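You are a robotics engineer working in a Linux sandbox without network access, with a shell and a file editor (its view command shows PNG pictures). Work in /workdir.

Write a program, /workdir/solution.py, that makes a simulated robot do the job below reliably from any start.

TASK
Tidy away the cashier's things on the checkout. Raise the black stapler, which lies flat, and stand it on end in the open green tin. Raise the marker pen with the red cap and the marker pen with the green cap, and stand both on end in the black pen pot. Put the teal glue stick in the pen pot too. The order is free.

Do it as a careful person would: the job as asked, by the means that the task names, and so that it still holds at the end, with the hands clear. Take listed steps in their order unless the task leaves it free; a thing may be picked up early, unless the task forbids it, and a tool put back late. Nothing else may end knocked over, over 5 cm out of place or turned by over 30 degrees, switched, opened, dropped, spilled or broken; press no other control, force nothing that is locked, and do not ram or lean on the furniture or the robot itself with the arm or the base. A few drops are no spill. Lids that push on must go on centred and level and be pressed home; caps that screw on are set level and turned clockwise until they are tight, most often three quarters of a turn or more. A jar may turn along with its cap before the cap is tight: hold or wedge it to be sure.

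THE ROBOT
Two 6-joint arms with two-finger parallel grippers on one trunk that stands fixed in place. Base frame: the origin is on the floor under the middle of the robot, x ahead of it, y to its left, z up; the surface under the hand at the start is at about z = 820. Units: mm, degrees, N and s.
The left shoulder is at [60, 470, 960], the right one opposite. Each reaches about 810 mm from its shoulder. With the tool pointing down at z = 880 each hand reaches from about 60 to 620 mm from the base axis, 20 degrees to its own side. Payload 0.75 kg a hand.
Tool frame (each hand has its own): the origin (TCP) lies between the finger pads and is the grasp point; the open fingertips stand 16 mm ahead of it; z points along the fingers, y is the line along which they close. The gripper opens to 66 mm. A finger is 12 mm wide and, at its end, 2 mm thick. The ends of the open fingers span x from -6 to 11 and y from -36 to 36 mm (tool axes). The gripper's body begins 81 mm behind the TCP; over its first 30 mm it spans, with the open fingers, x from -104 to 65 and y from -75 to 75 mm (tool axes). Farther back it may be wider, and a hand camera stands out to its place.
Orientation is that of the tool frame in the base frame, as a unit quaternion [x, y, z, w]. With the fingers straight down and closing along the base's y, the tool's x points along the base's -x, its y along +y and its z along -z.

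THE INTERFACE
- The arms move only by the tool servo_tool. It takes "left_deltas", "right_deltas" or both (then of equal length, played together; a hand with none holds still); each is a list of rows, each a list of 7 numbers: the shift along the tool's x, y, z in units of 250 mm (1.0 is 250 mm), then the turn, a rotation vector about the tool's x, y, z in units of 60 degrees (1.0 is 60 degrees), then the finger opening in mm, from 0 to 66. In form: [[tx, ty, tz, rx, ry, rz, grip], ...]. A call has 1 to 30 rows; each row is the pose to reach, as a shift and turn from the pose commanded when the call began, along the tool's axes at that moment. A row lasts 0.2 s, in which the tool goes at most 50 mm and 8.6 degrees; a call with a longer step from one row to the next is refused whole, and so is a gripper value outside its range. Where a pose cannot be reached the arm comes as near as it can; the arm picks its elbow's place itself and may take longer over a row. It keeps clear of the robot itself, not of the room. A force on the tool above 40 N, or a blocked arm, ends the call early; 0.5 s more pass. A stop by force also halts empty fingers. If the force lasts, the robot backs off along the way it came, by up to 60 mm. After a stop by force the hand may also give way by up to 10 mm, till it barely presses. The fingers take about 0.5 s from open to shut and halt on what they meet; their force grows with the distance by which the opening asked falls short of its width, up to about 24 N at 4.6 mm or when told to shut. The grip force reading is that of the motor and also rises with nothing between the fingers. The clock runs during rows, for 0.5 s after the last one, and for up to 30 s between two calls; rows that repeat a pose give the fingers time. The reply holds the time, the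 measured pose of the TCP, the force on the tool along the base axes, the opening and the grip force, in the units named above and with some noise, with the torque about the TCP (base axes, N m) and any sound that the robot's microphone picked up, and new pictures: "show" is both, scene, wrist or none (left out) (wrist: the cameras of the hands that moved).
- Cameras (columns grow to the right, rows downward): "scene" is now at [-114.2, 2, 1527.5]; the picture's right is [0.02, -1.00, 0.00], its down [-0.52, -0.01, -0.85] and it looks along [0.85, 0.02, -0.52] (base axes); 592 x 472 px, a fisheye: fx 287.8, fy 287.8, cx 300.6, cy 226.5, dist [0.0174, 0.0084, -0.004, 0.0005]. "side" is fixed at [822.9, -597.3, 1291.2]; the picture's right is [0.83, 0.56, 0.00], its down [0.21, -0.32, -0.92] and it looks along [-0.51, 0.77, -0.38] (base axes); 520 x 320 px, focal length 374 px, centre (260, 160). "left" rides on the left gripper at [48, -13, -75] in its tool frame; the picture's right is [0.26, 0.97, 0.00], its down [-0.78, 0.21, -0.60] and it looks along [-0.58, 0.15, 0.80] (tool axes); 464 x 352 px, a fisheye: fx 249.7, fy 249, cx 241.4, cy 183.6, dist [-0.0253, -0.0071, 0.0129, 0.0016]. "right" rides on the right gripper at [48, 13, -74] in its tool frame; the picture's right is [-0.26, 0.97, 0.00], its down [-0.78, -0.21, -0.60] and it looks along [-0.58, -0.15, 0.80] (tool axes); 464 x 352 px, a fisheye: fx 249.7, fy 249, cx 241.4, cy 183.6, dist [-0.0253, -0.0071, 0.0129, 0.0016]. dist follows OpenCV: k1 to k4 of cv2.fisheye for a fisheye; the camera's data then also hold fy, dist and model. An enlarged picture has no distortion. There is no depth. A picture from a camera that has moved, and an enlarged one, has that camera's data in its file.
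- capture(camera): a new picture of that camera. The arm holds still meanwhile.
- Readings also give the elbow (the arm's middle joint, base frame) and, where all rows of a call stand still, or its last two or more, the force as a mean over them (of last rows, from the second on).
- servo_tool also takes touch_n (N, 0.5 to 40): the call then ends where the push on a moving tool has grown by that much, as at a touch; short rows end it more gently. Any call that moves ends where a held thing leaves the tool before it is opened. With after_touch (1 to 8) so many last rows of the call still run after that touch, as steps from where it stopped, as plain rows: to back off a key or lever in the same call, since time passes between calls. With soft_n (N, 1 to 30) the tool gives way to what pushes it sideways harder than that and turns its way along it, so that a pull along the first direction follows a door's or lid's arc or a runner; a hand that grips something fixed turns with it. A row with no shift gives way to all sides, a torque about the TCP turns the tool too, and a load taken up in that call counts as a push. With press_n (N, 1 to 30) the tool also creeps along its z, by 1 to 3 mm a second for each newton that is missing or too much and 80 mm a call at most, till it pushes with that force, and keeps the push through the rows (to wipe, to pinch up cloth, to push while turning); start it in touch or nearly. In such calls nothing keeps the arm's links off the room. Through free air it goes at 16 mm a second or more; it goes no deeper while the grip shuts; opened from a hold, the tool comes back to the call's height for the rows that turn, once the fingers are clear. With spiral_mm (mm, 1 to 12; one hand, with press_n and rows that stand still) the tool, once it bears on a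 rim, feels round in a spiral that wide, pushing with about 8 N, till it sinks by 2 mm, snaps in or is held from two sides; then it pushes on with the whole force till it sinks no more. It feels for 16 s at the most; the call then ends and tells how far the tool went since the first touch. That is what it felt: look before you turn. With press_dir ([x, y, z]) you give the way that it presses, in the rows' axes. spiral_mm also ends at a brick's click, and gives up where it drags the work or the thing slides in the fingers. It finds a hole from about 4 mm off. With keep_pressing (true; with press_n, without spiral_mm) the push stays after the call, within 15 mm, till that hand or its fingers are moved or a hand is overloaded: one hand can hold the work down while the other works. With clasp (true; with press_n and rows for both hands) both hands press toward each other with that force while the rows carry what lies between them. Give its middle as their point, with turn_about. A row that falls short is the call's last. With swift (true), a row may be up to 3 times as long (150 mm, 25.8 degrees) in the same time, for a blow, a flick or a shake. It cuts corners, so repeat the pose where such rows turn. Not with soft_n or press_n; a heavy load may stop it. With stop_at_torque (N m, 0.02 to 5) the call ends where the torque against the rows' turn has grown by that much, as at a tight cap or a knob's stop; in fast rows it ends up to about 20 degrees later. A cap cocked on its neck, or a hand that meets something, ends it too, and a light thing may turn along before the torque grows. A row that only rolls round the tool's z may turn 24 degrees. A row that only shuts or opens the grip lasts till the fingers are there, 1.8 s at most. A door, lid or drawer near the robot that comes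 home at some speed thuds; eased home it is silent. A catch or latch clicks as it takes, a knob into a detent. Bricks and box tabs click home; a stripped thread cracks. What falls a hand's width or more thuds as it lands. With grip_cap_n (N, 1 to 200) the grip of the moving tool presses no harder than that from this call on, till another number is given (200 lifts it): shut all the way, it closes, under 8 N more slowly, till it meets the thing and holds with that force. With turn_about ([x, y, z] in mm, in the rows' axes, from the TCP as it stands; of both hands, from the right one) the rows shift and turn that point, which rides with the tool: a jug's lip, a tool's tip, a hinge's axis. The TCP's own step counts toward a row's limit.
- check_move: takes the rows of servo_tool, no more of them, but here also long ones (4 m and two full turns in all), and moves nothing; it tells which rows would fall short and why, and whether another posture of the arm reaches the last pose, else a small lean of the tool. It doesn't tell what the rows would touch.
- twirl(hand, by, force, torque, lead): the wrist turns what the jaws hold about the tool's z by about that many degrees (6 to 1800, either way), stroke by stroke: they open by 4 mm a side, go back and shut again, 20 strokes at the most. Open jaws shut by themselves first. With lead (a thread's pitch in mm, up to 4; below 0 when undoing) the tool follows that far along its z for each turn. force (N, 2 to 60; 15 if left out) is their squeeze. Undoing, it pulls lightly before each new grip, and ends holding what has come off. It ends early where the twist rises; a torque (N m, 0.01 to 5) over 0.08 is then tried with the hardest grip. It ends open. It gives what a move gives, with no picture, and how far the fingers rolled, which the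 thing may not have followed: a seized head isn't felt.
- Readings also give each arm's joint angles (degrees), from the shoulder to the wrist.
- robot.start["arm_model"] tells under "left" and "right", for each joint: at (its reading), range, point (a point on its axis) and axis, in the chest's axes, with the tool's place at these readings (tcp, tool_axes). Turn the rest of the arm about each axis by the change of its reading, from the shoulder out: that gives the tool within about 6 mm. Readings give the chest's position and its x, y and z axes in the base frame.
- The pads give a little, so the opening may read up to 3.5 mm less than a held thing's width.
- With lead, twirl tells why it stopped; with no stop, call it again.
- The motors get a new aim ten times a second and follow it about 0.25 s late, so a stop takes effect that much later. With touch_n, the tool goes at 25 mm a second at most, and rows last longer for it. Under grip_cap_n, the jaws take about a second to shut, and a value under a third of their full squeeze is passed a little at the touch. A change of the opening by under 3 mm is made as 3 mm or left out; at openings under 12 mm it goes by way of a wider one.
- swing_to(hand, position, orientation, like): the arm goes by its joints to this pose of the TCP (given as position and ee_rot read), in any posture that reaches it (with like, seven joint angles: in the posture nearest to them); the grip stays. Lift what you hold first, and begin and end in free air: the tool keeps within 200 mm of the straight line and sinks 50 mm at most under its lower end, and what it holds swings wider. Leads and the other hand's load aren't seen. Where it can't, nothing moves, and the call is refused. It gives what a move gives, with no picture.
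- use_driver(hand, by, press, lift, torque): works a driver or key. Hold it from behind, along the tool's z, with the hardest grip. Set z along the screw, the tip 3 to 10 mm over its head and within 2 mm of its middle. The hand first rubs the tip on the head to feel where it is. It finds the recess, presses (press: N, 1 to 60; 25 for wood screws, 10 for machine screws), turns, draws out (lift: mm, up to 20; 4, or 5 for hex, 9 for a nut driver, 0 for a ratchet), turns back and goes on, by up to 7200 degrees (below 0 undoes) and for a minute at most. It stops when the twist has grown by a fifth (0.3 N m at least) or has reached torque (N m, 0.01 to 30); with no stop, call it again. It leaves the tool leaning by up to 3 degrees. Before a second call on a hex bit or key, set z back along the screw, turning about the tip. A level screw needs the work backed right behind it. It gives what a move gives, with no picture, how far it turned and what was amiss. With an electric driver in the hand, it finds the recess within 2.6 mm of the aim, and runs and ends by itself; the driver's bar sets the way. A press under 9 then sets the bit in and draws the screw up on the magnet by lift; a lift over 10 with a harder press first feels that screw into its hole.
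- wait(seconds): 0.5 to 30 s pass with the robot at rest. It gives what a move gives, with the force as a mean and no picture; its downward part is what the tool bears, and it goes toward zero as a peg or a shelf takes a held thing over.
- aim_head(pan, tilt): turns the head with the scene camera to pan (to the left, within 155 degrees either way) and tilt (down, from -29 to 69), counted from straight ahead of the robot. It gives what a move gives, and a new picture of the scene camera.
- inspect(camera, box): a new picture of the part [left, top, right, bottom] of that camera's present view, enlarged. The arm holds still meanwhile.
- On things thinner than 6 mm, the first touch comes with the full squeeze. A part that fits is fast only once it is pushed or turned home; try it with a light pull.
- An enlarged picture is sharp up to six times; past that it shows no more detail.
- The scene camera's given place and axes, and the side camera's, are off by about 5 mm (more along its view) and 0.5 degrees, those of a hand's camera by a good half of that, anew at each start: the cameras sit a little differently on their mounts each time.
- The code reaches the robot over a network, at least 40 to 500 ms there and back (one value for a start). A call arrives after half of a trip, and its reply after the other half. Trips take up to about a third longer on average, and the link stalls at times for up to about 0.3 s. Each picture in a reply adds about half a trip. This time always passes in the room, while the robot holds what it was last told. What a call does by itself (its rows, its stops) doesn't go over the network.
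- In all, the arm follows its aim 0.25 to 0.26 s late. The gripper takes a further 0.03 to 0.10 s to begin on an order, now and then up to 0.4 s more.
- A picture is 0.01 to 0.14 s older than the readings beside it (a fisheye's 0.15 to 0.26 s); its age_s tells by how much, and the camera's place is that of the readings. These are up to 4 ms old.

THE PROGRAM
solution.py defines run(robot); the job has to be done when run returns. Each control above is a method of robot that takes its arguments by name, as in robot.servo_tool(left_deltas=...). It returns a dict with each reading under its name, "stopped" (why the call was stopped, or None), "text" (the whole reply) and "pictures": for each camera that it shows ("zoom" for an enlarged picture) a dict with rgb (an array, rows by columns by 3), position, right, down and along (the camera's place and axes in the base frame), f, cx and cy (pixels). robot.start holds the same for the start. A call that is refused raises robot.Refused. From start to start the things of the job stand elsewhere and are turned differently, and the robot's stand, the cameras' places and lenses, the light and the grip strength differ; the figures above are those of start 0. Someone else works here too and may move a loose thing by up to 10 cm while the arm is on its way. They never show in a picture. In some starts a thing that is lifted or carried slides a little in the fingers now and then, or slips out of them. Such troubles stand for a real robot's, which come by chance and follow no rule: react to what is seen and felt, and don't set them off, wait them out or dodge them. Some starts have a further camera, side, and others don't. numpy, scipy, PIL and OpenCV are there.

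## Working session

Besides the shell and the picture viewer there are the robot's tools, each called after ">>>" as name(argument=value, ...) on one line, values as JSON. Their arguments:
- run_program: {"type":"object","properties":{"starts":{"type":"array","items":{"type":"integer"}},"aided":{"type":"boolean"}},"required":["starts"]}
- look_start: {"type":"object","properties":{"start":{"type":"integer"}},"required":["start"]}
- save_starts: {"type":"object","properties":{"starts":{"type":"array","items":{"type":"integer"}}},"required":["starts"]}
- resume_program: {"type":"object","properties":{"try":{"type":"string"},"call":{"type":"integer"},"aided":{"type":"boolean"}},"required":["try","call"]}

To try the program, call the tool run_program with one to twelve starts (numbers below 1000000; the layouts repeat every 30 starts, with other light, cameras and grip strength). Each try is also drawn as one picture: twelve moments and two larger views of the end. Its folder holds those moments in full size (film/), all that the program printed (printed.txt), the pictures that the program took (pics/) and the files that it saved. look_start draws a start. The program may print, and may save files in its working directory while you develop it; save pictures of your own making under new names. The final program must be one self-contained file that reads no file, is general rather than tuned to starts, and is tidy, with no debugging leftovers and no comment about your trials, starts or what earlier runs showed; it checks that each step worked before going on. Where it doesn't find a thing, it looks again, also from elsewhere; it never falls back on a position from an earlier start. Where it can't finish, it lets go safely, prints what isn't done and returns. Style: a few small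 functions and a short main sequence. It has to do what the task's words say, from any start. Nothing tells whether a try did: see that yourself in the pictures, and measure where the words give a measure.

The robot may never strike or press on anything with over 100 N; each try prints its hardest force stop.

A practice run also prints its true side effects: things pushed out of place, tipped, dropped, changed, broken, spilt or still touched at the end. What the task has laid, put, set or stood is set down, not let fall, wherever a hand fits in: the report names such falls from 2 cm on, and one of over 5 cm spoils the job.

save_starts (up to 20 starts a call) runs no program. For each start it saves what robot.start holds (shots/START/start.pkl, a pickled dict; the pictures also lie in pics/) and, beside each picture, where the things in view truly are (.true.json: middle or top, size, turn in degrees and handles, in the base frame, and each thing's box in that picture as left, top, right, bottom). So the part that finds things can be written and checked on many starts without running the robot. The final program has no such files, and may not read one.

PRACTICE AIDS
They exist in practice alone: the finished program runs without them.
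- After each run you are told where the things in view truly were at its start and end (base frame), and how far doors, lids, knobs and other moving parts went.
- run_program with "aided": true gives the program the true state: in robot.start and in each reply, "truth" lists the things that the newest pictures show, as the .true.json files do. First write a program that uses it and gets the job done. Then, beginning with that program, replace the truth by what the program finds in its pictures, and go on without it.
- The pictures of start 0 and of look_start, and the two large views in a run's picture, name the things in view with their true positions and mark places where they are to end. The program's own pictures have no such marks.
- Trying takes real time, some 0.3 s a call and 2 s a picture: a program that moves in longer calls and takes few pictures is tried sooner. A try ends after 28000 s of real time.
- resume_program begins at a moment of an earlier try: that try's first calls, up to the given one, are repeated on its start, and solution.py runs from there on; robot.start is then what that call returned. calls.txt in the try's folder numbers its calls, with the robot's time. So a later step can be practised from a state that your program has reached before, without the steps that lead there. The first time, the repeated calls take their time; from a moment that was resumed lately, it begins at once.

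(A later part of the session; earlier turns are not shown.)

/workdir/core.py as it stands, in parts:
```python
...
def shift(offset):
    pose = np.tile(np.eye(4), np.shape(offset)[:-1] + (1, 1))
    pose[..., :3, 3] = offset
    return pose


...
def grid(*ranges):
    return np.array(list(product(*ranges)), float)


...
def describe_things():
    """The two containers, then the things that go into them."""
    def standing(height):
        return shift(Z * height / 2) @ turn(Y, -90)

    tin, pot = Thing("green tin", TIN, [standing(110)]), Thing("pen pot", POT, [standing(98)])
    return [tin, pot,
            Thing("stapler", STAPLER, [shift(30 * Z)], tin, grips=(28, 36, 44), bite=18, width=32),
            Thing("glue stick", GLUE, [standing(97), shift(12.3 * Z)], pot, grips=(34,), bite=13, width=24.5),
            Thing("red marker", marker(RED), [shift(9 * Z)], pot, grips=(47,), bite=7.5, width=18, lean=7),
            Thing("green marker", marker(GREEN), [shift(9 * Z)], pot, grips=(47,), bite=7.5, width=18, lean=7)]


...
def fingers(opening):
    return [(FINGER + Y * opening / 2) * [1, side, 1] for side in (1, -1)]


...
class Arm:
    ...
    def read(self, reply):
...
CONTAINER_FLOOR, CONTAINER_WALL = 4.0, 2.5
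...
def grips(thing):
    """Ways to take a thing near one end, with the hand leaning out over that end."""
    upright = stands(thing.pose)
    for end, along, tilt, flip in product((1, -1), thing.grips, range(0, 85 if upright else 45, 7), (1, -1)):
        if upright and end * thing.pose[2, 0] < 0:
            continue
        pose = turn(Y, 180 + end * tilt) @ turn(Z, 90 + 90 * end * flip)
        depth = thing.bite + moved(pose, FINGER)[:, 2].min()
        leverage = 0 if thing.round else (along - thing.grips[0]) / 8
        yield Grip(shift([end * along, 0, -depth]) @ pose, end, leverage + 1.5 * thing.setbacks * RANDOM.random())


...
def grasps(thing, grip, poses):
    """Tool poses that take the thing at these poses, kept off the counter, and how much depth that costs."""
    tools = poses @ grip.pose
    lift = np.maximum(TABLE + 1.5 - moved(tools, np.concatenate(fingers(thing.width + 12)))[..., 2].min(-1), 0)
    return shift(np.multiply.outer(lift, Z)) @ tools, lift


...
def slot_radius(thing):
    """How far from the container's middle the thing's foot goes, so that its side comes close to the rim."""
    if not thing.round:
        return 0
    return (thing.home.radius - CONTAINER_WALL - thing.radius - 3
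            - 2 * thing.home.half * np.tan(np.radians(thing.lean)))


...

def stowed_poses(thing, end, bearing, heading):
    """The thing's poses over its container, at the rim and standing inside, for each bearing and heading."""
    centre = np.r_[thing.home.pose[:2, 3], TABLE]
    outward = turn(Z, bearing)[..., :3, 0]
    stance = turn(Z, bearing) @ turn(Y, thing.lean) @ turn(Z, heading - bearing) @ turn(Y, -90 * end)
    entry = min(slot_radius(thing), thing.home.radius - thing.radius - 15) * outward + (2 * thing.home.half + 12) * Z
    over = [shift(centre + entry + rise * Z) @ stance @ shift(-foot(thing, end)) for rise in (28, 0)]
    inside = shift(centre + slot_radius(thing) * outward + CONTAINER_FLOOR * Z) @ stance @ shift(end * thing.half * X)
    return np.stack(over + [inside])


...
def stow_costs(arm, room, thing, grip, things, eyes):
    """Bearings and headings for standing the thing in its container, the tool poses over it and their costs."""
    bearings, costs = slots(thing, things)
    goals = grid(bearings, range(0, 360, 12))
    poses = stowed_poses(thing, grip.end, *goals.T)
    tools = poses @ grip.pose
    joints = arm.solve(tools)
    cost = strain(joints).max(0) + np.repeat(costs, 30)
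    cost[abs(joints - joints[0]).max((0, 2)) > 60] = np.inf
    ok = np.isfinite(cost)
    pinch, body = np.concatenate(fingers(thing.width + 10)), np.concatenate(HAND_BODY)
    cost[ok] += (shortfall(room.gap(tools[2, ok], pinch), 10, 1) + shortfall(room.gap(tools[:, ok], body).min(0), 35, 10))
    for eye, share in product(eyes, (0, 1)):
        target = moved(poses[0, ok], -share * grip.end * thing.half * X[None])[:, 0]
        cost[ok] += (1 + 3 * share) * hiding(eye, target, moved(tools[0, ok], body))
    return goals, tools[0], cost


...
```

```bash
cd /workdir && python3 - <<'E'
s=open('src/20_shapes.py').read()
s=s.replace('grips=(34,), bite=13, width=24.5)','grips=(36,), bite=9, width=24.5, lean=-5)').replace("width=18, lean=7","width=18, lean=4")
s=s.replace("grips=(28, 36, 44)","grips=(32, 38, 44)")
open('src/20_shapes.py','w').write(s)
s=open('src/60_plan.py').read()
s=s.replace("np.concatenate(fingers(thing.width + 12)))[..., 2].min(-1), 0)","np.concatenate(fingers(thing.width)))[..., 2].min(-1), 0)").replace("TABLE + 1.5 - moved","TABLE + 1 - moved")
s=s.replace("- 2 * thing.home.half * np.tan(np.radians(thing.lean)))","- 2 * thing.home.half * np.tan(np.radians(max(thing.lean, 0))))")
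s=s.replace('''def stowed_poses(thing, end, bearing, heading):
    """The thing's poses over its container, at the rim and standing inside, for each bearing and heading."""''','''def stowed_poses(thing, end, bearing, heading, spare):
    """The thing's poses over its container, at the rim and inside, spare mm above the container's floor."""''')
s=s.replace('''    inside = shift(centre + slot_radius(thing) * outward + CONTAINER_FLOOR * Z) @ stance @ shift(end * thing.half * X)
    return np.stack(over + [inside])''','''    floor = centre + slot_radius(thing) * outward + np.multiply.outer(CONTAINER_FLOOR + spare, Z)
    return np.stack(over + [shift(floor) @ stance @ shift(end * thing.half * X)])''')
s=s.replace("goals = grid(bearings, range(0, 360, 12))","goals = grid(bearings, range(0, 360, 12), (0, 9))").replace("np.repeat(costs, 30)","np.repeat(costs, 60) + goals[:, 2] / 3")
s=s.replace("fingers(thing.width + 10)","fingers(thing.width + 8)").replace("pinch), 10, 1)","pinch), 9, -1)")
s=s.replace("(along - thing.grips[0]) / 8","(along - thing.grips[0]) / 6 + (end < 0)")
open('src/60_plan.py','w').write(s)
E
cat src/*.py > core.py; sed -i "s/            try:/            txt+='' if p.relay else ' d%d'%p.goal[2]\n            try:/" t6.py
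(python3 t6.py $(seq 0 14) > /tmp/a.txt 2>&1 &  python3 t6.py $(seq 15 29) > /tmp/b.txt 2>&1; wait); cat /tmp/a.txt /tmp/b.txt | sed 's/ x[0-9]* z[0-9]*//g'
```

```text
 0 sta l  7.6 e-1 s44 t21 A d0 | glu r  6.8 e+1 s36 t56 A d9 | red r  1.7 e+1 s47 t21 A d0 | gre l  4.3 e+1 s47 t14 A d9 7s
 1 sta r 24.7 e+1 s44 t28 A d0 | glu r  0.9 e+1 s36 t84 A d0 | red r  1.1 e-1 s47 t21 A d0 | gre l  1.6 e+1 s47 t14 B d0 11s
 2 sta r 19.6 e+1 s44 t28 A d0 | glu r  8.6 e+1 s36 t56 A d9 | red r  1.8 e+1 s47 t21 A d0 | gre r  7.8 e-1 s47 t35 A d0 9s
 3 sta l  4.8 e+1 s38 t35 B d0 | glu r  4.5 e+1 s36 t70 B d0 | red r  2.0 e+1 s47 t21 A d0 | gre l  2.5 e-1 s47 t21 A d0 9s
 4 sta l  7.9 e+1 s44 t14 B d9 | glu r  9.7 e+1 s36 t49 A d9 | red r  1.0 e-1 s47 t21 A d0 | gre l  3.9 e+1 s47 t14 A d9 9s
 5 sta l 14.8 e-1 s44 t14 B d9 | glu r  1.2 e+1 s36 t84 A d0 | red r  3.3 e+1 s47 t21 A d0 | gre l  1.7 e-1 s47 t21 A d0 10s
 6 sta l 11.8 e-1 s38 t14 A d9 | glu r  3.1 e+1 s36 t77 B d0 | red r  1.3 e-1 s47 t21 A d0 | gre l  0.9 e+1 s47 t21 A d0 10s
 7 sta NONE | glu r  5.7 e+1 s36 t63 B d0 | red r  6.5 e-1 s47 t35 A d0 | gre l  3.7 e+1 s47 t35 A d0 9s
 8 sta l  6.6 e-1 s44 t21 A d0 | glu r  1.1 e+1 s36 t84 A d0 | red NONE | gre l  2.6 e+1 s47 t14 A d0 12s
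 9 sta l 12.9 e+1 s38 t14 A d9 | glu r  6.2 e+1 s36 t56 A d0 | red r  3.5 e-1 s47 t0 B d0 | gre l  1.1 e-1 s47 t14 B d0 11s
10 sta r 10.7 e+1 s44 t28 A d0 | glu r  5.3 e+1 s36 t56 A d0 | red r  1.1 e+1 s47 t21 A d0 | gre l  1.6 e+1 s47 t21 A d0 7s
11 sta l  4.6 e+1 s44 t21 A d0 | glu r  2.8 e+1 s36 t77 B d0 | red r  1.0 e-1 s47 t21 A d0 | gre l  1.1 e+1 s47 t21 A d0 12s
12 sta l 16.8 e+1 s44 t14 B d9 | glu r  1.1 e+1 s36 t77 B d0 | red r  1.0 e-1 s47 t21 A d0 | gre l  2.3 e+1 s47 t21 A d0 11s
13 sta r 16.0 e-1 s44 t42 B d0 | glu r  3.2 e+1 s36 t77 B d0 | red r  1.5 e+1 s47 t21 A d0 | gre l  0.9 e-1 s47 t21 A d0 8s
14 sta r  7.4 e-1 s44 t14 A d9 | glu r  1.2 e+1 s36 t84 A d0 | red r  0.8 e+1 s47 t21 A d0 | gre r  1.9 e-1 s47 t28 A d0 9s
15 sta l  5.7 e+1 s44 t21 A d0 | glu r  3.0 e+1 s36 t77 B d0 | red r  1.8 e+1 s47 t21 A d0 | gre l  1.4 e-1 s47 t21 A d0 10s
16 sta l  3.7 e-1 s38 t42 A d0 | glu r 15.4 e+1 s36 t21 B RELAY | glu l  3.6 e+1 s36 t70 B d0 | red l  3.6 e-1 s47 t42 A d0 | gre l  1.8 e+1 s47 t14 B d0 12s
17 sta l 10.0 e+1 s38 t14 A d9 | glu r  8.9 e+1 s36 t49 A d9 | red r  1.7 e-1 s47 t14 B d0 | gre l  4.5 e+1 s47 t14 A d9 9s
18 sta r  3.1 e+1 s44 t28 A d0 | glu r  1.7 e+1 s36 t77 B d0 | red r 10.7 e-1 s47 t21 A d0 | gre l  5.2 e-1 s47 t28 A d0 10s
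19 sta l 17.6 e+1 s32 t21 A RELAY | sta r  6.2 e+1 s38 t35 B d0 | glu r  1.3 e+1 s36 t77 B d0 | red r  1.6 e-1 s47 t21 A d0 | gre l  2.6 e-1 s47 t21 A d0 10s
20 sta l 20.7 e+1 s44 t14 A d9 | glu r  1.9 e+1 s36 t77 B d0 | red r  1.2 e-1 s47 t21 A d0 | gre l  1.6 e+1 s47 t28 A d0 9s
21 sta r  2.7 e+1 s38 t42 A d0 | glu r  6.2 e+1 s36 t56 A d0 | red r  1.0 e-1 s47 t21 A d0 | gre l  1.8 e+1 s47 t21 A d0 10s
22 sta NONE | glu r  3.8 e+1 s36 t77 B d0 | red r  4.1 e+1 s47 t21 A d0 | gre l  4.7 e+1 s47 t21 B d9 7s
23 sta l  4.9 e-1 s44 t35 B d0 | glu l  9.2 e+1 s36 t49 A d9 | red l  0.9 e+1 s47 t21 A d0 | gre l  3.9 e-1 s47 t21 A d0 10s
24 sta l 19.0 e+1 s44 t7 B d9 | glu r  1.1 e+1 s36 t77 B d0 | red r  3.6 e-1 s47 t21 A d0 | gre l  2.9 e-1 s47 t14 A d0 13s
25 sta l 24.9 e+1 s32 t42 A RELAY | sta r 14.5 e-1 s44 t28 A d0 | glu r  3.4 e+1 s36 t70 A d0 | red r  1.0 e-1 s47 t21 A d0 | gre l  1.4 e+1 s47 t21 A d0 14s
26 sta l 15.9 e+1 s32 t21 A RELAY | sta r  4.5 e+1 s44 t28 A d0 | glu r  1.2 e+1 s36 t77 B d0 | red r  1.6 e+1 s47 t21 A d0 | gre l  1.8 e+1 s47 t21 A d0 13s
27 sta l 37.4 e+1 s32 t0 B RELAY | sta l 12.0 e-1 s44 t21 A d0 | glu r  5.3 e+1 s36 t56 A d0 | red r  1.5 e-1 s47 t14 B d0 | gre l  1.7 e+1 s47 t14 B d0 10s
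28 sta r  5.2 e-1 s44 t28 A d0 | glu r  0.8 e+1 s36 t84 A d0 | red r  2.8 e+1 s47 t21 A d0 | gre r  2.4 e+1 s47 t21 A d0 9s
29 sta l 21.3 e+1 s32 t0 A RELAY | sta r 10.3 e-1 s44 t21 A d0 | glu r  2.8 e+1 s36 t77 B d0 | red r  0.8 e+1 s47 t21 A d0 | gre l  1.2 e-1 s47 t21 A d0 10s
```

```bash
cd /workdir && ls && wc -l src/*.py && cat build.sh && cat src/10_geometry.py src/20_shapes.py
```

```text
an1.py
an2.py
an3.py
build.sh
core.py
dev.py
exp1.py
kin.py
lib0.py
lst.py
mont.py
pics
runs
shots
solution.py
src
start0
t1.py
t2.py
t3.py
t4.py
t5.py
t6.py
view
vt.py
   65 src/10_geometry.py
  129 src/20_shapes.py
  142 src/30_vision.py
   56 src/40_room.py
  154 src/50_arm.py
  188 src/60_plan.py
  734 total
#!/bin/bash
# usage: build.sh [extra files]  -> core.py (final program) and solution.py (core + extras)
cd /workdir; cat src/*.py > core.py; cat core.py "$@" > solution.py
"""Tidy the checkout: the stapler goes on end into the green tin, the glue stick and both markers into the pen pot.

Lengths are in mm and angles in degrees. A pose is a 4x4 matrix in the base frame; most helpers take stacks of them.
"""
from collections import namedtuple
from itertools import product

import cv2
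import numpy as np
from scipy import ndimage
from scipy.optimize import differential_evolution
from scipy.spatial.transform import Rotation

TABLE = 820.0
X, Y, Z = np.eye(3)
RANDOM = np.random.default_rng(0)


class Setback(Exception):
    """A step did not work out as planned."""


# ---------------------------------------------------------------- geometry

def unit(v):
    return v / np.maximum(np.linalg.norm(v, axis=-1, keepdims=True), 1e-9)


def shift(offset):
    pose = np.tile(np.eye(4), np.shape(offset)[:-1] + (1, 1))
    pose[..., :3, 3] = offset
    return pose


def spin(rotvec):
    pose = shift(np.zeros(np.shape(rotvec)))
    pose[..., :3, :3] = Rotation.from_rotvec(np.reshape(rotvec, (-1, 3)), degrees=True).as_matrix().reshape(
        pose[..., :3, :3].shape)
    return pose


def turn(axis, angle):
    return spin(np.multiply.outer(angle, axis))


def rotvec(pose):
    return Rotation.from_matrix(pose[..., :3, :3]).as_rotvec(degrees=True)


def inverse(pose):
    return np.linalg.inv(pose)


def moved(pose, points):
    return points @ np.swapaxes(pose[..., :3, :3], -1, -2) + pose[..., None, :3, 3]


def ramp(value, low, high):
    return np.clip((value - low) / (high - low), 0, 1)


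def grid(*ranges):
    return np.array(list(product(*ranges)), float)


# ---------------------------------------------------------------- shapes
# A shape is a list of skins. A skin runs along x through rings of points, and each band between two rings has a paint.

UNSEEN, RED, GREEN, TEAL, BOTTLE_GREEN, BLACK, PALE, BARE = range(8)
Skin = namedtuple("Skin", "quads paints")


def skin(rings, paints):
    rings = np.array(rings, float)
    beside = np.roll(rings, -1, 1)
    return Skin(np.stack([rings[:-1], beside[:-1], beside[1:], rings[1:]], 2), np.array(paints))


def lathe(*profile):
    """A round skin from rows of (x, radius, paint of the band that ends there)."""
    angles = np.radians(np.arange(0, 360, 15))
    return skin([np.c_[np.full(24, x), r * np.cos(angles), r * np.sin(angles)] for x, r, _ in profile],
                [paint for _, _, paint in profile[1:]])


def bar(*profile, bevel=0.0):
    """A closed black skin of oblong section from rows of (x, half width, bottom, top)."""
    rings = [[(x, w, low + bevel), (x, w, top - bevel), (x, w - bevel, top), (x, bevel - w, top),
              (x, -w, top - bevel), (x, -w, low + bevel), (x, bevel - w, low), (x, w - bevel, low)]
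             for x, w, low, top in profile]
    rings = [[np.mean(rings[0], 0)] * 8] + rings + [[np.mean(rings[-1], 0)] * 8]
    return skin(rings, [BLACK] * (len(rings) - 1))


def marker(paint):
    return [lathe((-67.5, 0, 0), (-67.5, 8.5, paint), (-59.5, 8.5, paint), (21, 9, PALE), (64, 9.2, paint),
                  (67.5, 7, paint), (67.5, 0, paint))]


GLUE = [lathe((-48.5, 0, 0), (-48.5, 12, PALE), (10, 12.3, PALE), (45.5, 12.3, TEAL), (48.5, 10, TEAL), (48.5, 0, TEAL))]
STAPLER = [bar((-75, 12, -30, -22), (-68, 19, -30, -22), (68, 19, -30, -22), (75, 12, -30, -22), bevel=2),
           bar((-68, 11, 14, 23.5), (-61, 16, 13, 27), (-25, 16, 8.5, 30), (20, 16, 3.5, 24), (66, 16, -2, 12),
               (72, 13, -2, 8), bevel=4),
           bar((37, 14, -24, 2), (68, 14, -24, 2), bevel=1)]
TIN = [lathe((-55, 0, 0), (-55, 45, BOTTLE_GREEN), (55, 45, BOTTLE_GREEN), (55, 0, BOTTLE_GREEN))]
POT = [lathe((-48, 0, 0), (-48, 39.5, BLACK), (-41, 39.5, BLACK), (-41, 0, BLACK)),
       lathe((44, 39, 0), (46.5, 40, BLACK), (49, 39, BLACK), (49, 37.5, BLACK), (44, 37.5, BLACK))]


def corners(skin_):
    return skin_.quads.reshape(-1, 3)


def borders(skin_, eye):
    """The edges at which a paint ends as seen from eye: their ends, outward normals and paints."""
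    quads, paints = skin_
    normal = np.cross(quads[:, :, 2] - quads[:, :, 0], quads[:, :, 3] - quads[:, :, 1])
    seen = (((eye - quads.mean(2)) * normal).sum(-1) > 0) * paints[:, None]
    edges = []
    for side, (step, axis) in enumerate([(1, 0), (-1, 1), (-1, 0), (1, 1)]):
        beside = np.roll(seen, step, axis)
        border = (seen > 0) & (seen != beside) & ((seen != PALE) | (beside == UNSEEN))
        edges.append((quads[border][:, side], quads[border][:, (side + 1) % 4], seen[border]))
    start, end, paint = map(np.concatenate, zip(*edges))
    return start, end, np.cross(end - start, unit(eye - start)), paint


def outline(shape, eye, count):
    """Evenly spaced points on the borders that no other skin covers, with their outward normals and paints."""
    edges = [borders(skin_, eye) for skin_ in shape]
    start, end, outward, paint = map(np.concatenate, zip(*edges))
    length = np.r_[0, np.cumsum(np.linalg.norm(outward, axis=1) + 1e-9)]
    place = np.interp(np.linspace(0, length[-1], 600, endpoint=False), length, np.arange(len(length)))
    i = place.astype(int)
    points, normals = start[i] + (end - start)[i] * (place - i)[:, None], unit(outward[i])
    covered = [((points + 2 * normals - eye) @ unit(planes).T <= 0).all(1) for _, _, planes, _ in edges]
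    free = np.flatnonzero(~np.any(covered, 0))
    keep = free[np.linspace(0, len(free) - 1, count).astype(int)]
    return points[keep], normals[keep], paint[i][keep]


class Thing:
    """A thing of the job. Its x is its long axis, and rests are the poses it can take on the counter."""

    def __init__(self, name, shape, rests, home=None, grips=(), bite=0, width=0, lean=0):
        self.name, self.shape, self.rests = name, shape, rests
        self.home, self.grips, self.bite, self.width, self.lean = home, grips, bite, width, lean
        quads = np.concatenate([part.quads.reshape(-1, 4, 3) for part in shape])
        self.half, self.radius = quads[..., :2].max((0, 1))
        points = np.linspace(*np.linspace(quads[:, :2], quads[:, :1:-1], 30).transpose(2, 0, 1, 3), 5).reshape(-1, 3)
        hollow = (np.linalg.norm(points[:, 1:], axis=1) < self.radius - 3) & (home is None)
        self.skin_points = np.unique(points[~hollow].round(), axis=0)
        self.points = self.skin_points[np.unique(self.skin_points // 12, axis=0, return_index=True)[1]]
        self.round = shape is not STAPLER
        self.pose, self.stowed, self.setbacks = None, False, 0


def describe_things():
    """The two containers, then the things that go into them."""
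    def standing(height):
        return shift(Z * height / 2) @ turn(Y, -90)

    tin, pot = Thing("green tin", TIN, [standing(110)]), Thing("pen pot", POT, [standing(98)])
    return [tin, pot,
            Thing("stapler", STAPLER, [shift(30 * Z)], tin, grips=(32, 38, 44), bite=18, width=32),
            Thing("glue stick", GLUE, [standing(97), shift(12.3 * Z)], pot, grips=(36,), bite=9, width=24.5, lean=-5),
            Thing("red marker", marker(RED), [shift(9 * Z)], pot, grips=(47,), bite=7.5, width=18, lean=4),
            Thing("green marker", marker(GREEN), [shift(9 * Z)], pot, grips=(47,), bite=7.5, width=18, lean=4)]


def block(near, far):
    """Points on the faces of a tapered block between two rectangles of (x0, x1, y0, y1, z)."""
    sizes = max(near[1] - near[0], far[1] - far[0]), max(near[3] - near[2], far[3] - far[2]), near[4] - far[4]
    share = grid(*[np.linspace(0, 1, 2 + int(size / 16)) for size in sizes])
    share = share[((share == 0) | (share == 1)).any(1)]
    x0, x1, y0, y1, z = (np.array(near) + np.subtract(far, near) * share[:, 2:]).T
    return np.c_[x0 + (x1 - x0) * share[:, 0], y0 + (y1 - y0) * share[:, 1], z]


FINGER = block((-6, 11, 0, 2, 16), (-30, 30, 0, 22, -70))
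HAND_BODY = [block((-22, 22, -75, 75, -75), (-22, 22, -75, 75, -100)),
             block((-38, 22, -28, 28, -100), (-30, 30, -30, 30, -230)),
             block((-118, -65, -26, 26, -92), (-118, -38, -26, 26, -138)),
             block((36, 65, -28, 28, -75), (22, 65, -28, 28, -100))]


def fingers(opening):
    return [(FINGER + Y * opening / 2) * [1, side, 1] for side in (1, -1)]


def hand_points(opening):
    return np.concatenate(fingers(opening) + HAND_BODY)
```

```bash
cd /workdir && cat src/30_vision.py src/40_room.py
```

```text
# ---------------------------------------------------------------- vision

def paint_maps(rgb):
    """How much each pixel looks like each paint, from 0 to 1. The counter gives the white."""
    rgb = cv2.GaussianBlur(rgb.astype(np.float32), (0, 0), 0.7)
    light = rgb.min(2)
    low, high = np.percentile(light, [65, 95])
    r, g, b = np.moveaxis(rgb / np.median(rgb[(light >= low) & (light <= high)], 0), 2, 0)
    level = np.maximum(np.maximum(r, g), b)
    vivid = (level - np.minimum(np.minimum(r, g), b)) / (level + 0.08)
    maps = np.zeros(rgb.shape[:2] + (8,), np.float32)
    maps[..., RED] = ramp((r - np.maximum(g, b)) / (r + 0.08), 0.06, 0.26)
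    maps[..., GREEN] = ramp((g - np.maximum(r, b)) / (g + 0.08), 0.08, 0.25)
    maps[..., TEAL] = ramp((np.minimum(g, b) - r) / (level + 0.08), 0.1, 0.28)
    maps[..., BOTTLE_GREEN] = ramp(level, 0.55, 0.35) * ramp((g - r) / (g + 0.03), -0.05, 0.12)
    maps[..., BLACK] = ramp(level, 0.55, 0.3) * ramp(vivid, 0.35, 0.2)
    maps[..., PALE] = 4 * np.log(level + 0.1)
    maps[..., BARE] = ramp(level, 0.38, 0.52) * ramp(vivid, 0.18, 0.08)
    return maps


class View:
    """An undistorted picture with its camera."""

    def __init__(self, picture):
        self.rgb = picture["rgb"]
        self.eye = np.array(picture["position"], float)
        self.axes = np.array([picture["right"], picture["down"], picture["along"]], float)
        self.lens = np.array([[picture["f"], 0, picture["cx"]], [0, picture["f"], picture["cy"]], [0, 0, 1]])
        self.maps = paint_maps(self.rgb)
        self.maps[[0, -1]] = self.maps[:, [0, -1]] = np.nan

    def pixels(self, points, pose=np.eye(4)):
        matrix = self.lens @ self.axes @ (shift(-self.eye) @ pose)[..., :3, :]
        u, v, depth = np.moveaxis(matrix.astype(np.float32) @ np.c_[points, np.ones(len(points))].T.astype(np.float32),
                                  -2, 0)
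        depth = np.maximum(depth, 1)
        return u / depth, v / depth

    def sample(self, points, paints, pose=np.eye(4)):
        u, v = self.pixels(points, pose)
        rows, columns = self.maps.shape[:2]
        return self.maps[np.clip(v + 0.5, 0, rows - 1).astype(int), np.clip(u + 0.5, 0, columns - 1).astype(int), paints]

    def cover(self, clouds, margin):
        """The pixels within margin of the convex hulls of these clouds of points."""
        mask = np.zeros(self.maps.shape[:2], np.uint8)
        for points in clouds:
            depth = (points - self.eye) @ self.axes[2]
            if (depth > 15).any():
                hull = cv2.convexHull(np.stack(self.pixels(points[depth > 15]), 1).astype(np.int32))
                cv2.fillConvexPoly(mask, hull, 1)
                cv2.polylines(mask, [hull], True, 1, 1 + int(2 * margin * self.lens[0, 0] / depth.max()))
        return mask > 0

    def ignore(self, clouds, margin):
        self.maps[self.cover(clouds, margin)] = np.nan
        return self

    def steps(self, border, poses, reaches):
        """How sharply each paint ends at each border point; NaN where the picture does not tell."""
        points, outward, paints = border
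        steps = np.array([self.sample(points - reach * outward, paints, poses)
                          - self.sample(points + reach * outward, paints, poses) for reach in reaches])
        return np.where(paints == PALE, np.minimum(abs(steps), 0.6), steps).mean(0)


def nudged(pose, moves, pivot):
    """The pose after each move: a shift and a turn about the point pivot, along the base axes."""
    return shift(pivot + moves[..., :3]) @ spin(moves[..., 3:]) @ shift(-pivot) @ pose


def outline_in(view, shape, pose, count):
    return outline(shape, moved(inverse(pose), view.eye[None])[0], count)


def fit(shape, views, guess, spread, pivot=None):
    """The pose near guess whose outline best meets the pictures. Spread is the doubt in x, y, z and about them."""
    spread, pivot = np.array(spread, float), guess[:3, 3] if pivot is None else pivot

    def cost(moves, lines, reaches):
        poses = nudged(guess, moves.T * spread, pivot)
        return 0.004 * (moves ** 2).sum(0) - sum(np.nan_to_num(view.steps(line, poses, reaches)).mean(-1)
                                                 for view, line in zip(views, lines))

    pose, moves = guess, RANDOM.normal(size=(8000, 6)).clip(-3, 3)
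    for count, reaches in (50, [4]), (120, [0.7, 2]):
        lines = [outline_in(view, shape, pose, count) for view in views]
        best = moves[np.argsort(cost(moves.T, lines, reaches))[:50]]
        found = differential_evolution(cost, [(-4, 4)] * 6, (lines, reaches), init=best, maxiter=20 + count // 3,
                                       tol=0, recombination=0.9, polish=False, vectorized=True, updating="deferred",
                                       seed=0)
        moves = np.r_[found.population, (found.x + 0.15 * RANDOM.normal(size=(200, 6))).clip(-4, 4)]
        pose = nudged(guess, found.x * spread, pivot)
    return pose


def support(shape, view, pose, pale=0.3):
    """The share of the outline that the picture bears out, from 0 to 1. Pale edges count for less."""
    line = outline_in(view, shape, pose, 120)
    steps, weights = view.steps(line, pose, [2]), np.where(line[2] == PALE, pale, 1)
    return np.nansum(steps * weights) / max(weights[np.isfinite(steps)].sum(), weights.sum() / 3)


def likely_poses(shape, rest, view, spots, count):
    """The few poses at these spots of the counter that look most like the shape at rest."""
    spots = np.c_[spots, np.full(len(spots), TABLE)]
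    facing = shift(spots) @ turn(Z, np.degrees(np.arctan2(*(spots - view.eye).T[1::-1])))
    middle = facing[np.linalg.norm(spots - spots.mean(0), axis=1).argmin()]
    turned = turn(Z, np.arange(0, 1 if stands(rest) else 360, 12)) @ rest
    scores = []
    for local in turned:
        line, poses = outline_in(view, shape, middle @ local, 48), facing @ local
        around = view.sample(line[0][::2] + 6 * line[1][::2], BARE, poses)
        steps = view.steps([part[line[2] != PALE] for part in line], poses, [4])
        scores.append(np.nan_to_num(steps).mean(1) + 0.4 * np.nan_to_num(around).mean(1))
    scores, found = np.array(scores), []
    for _ in range(count):
        way, spot = np.unravel_index(scores.argmax(), scores.shape)
        found.append(facing[spot] @ turned[way])
        alike = turned[:, :3, 0] @ turned[way, :3, 0] > 0
        scores[np.ix_(alike, np.linalg.norm(spots - spots[spot], axis=1) < 45)] = -np.inf
    return found


def stands(pose):
    return abs(pose[2, 0]) > 0.7


def find_near(thing, view, centre, sure_of_counter=True):
    """The thing's pose on the counter around centre, or None where the picture does not show it."""
    spots = centre[:2] + grid(range(-120, 121, 5), range(-120, 121, 5))
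    spread = [4, 4, 0.2, 0.2, 0.2, 5] if sure_of_counter else [5, 5, 6, 2.5, 2.5, 5]
    best, best_support = None, 0.45
    for rest in thing.rests:
        poses = [fit(thing.shape, [view], guess, spread) for guess in likely_poses(thing.shape, rest, view, spots, 3)]
        supports = [support(thing.shape, view, pose) for pose in poses]
        if max(supports) > best_support:
            best, best_support = poses[np.argmax(supports)], max(supports) + 0.08
    return best


# ---------------------------------------------------------------- free space

CELL = 4.0
ROOM_CORNER, ROOM_SIZE = np.array([100, -900, TABLE]), (200, 450, 105)
CELLS = ROOM_CORNER + CELL * np.c_[np.indices(ROOM_SIZE[:2]).reshape(2, -1).T, np.zeros(ROOM_SIZE[0] * ROOM_SIZE[1])]
FAR = 48.0


def cell_of(points):
    index = np.clip((points - ROOM_CORNER) / CELL + 0.5, 0, np.subtract(ROOM_SIZE, 1)).astype(int)
    return tuple(np.moveaxis(index, -1, 0))


def clutter(view, things):
    """For each cell, the most that an unknown thing can rise there, and how far the cell lies inside the counter."""
    def morph(mask, operation, size):
        return cv2.morphologyEx(mask.astype(np.uint8), operation, np.ones((size, size))) > 0

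    def at(mask, height):
        u, v = view.pixels(CELLS + Z * height)
        return ndimage.map_coordinates(mask, [v, u], order=0, mode="nearest").reshape(ROOM_SIZE[:2])

    known = view.cover([moved(t.pose, t.points) for t in things if t.pose is not None], 12)
    contrast = ndimage.morphological_gradient(np.nan_to_num(view.maps[..., PALE]), 3)
    busy = ~(view.maps[..., BARE] > 0.5) | (contrast > 0.45)
    patches = ndimage.label(morph(~at(busy, 0), cv2.MORPH_OPEN, 9)[:110])[0]
    busy = morph(morph(busy & ~known, cv2.MORPH_CLOSE, 5), cv2.MORPH_OPEN, 4)
    bare = np.argwhere(patches == np.bincount(patches.ravel())[1:].argmax() + 1)[:, ::-1]
    counter = cv2.fillConvexPoly(np.zeros(ROOM_SIZE[:2], np.uint8), cv2.convexHull(bare.astype(np.int32)), 1)
    inside = ndimage.distance_transform_edt(np.maximum.accumulate(counter)) * CELL
    columns = [at(busy, 0) & (inside > 24)] + [at(busy | known, height) for height in range(10, 340, 10)]
    return 10.0 * np.cumprod(columns, 0).sum(0), inside


class Room:
    """Distances to what stands on the counter, leaving out the thing in hand."""

    def __init__(self, heights, inside, things):
        self.inside, heights = inside, heights.copy()
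        for thing in things:
            points = moved(thing.pose, thing.skin_points)
            np.maximum.at(heights, cell_of(points)[:2], points[:, 2] - TABLE)
        layers = np.stack([cv2.distanceTransform((heights <= CELL * k).astype(np.uint8), cv2.DIST_L2, 5)
                           for k in range(ROOM_SIZE[2])], -1).clip(0, FAR / CELL) ** 2
        self.field = layers.copy()
        for k in range(1, int(FAR / CELL)):
            np.minimum(self.field[..., k:], layers[..., :-k] + k * k, out=self.field[..., k:])
        self.field = np.sqrt(self.field) * CELL - CELL / 2

    def gap(self, poses, points, counter=True):
        """The least clearance of the points at each pose."""
        points = moved(poses, points)
        gap = self.field[cell_of(points)].min(-1)
        return np.minimum(gap, points[..., 2].min(-1) - TABLE) if counter else gap
```

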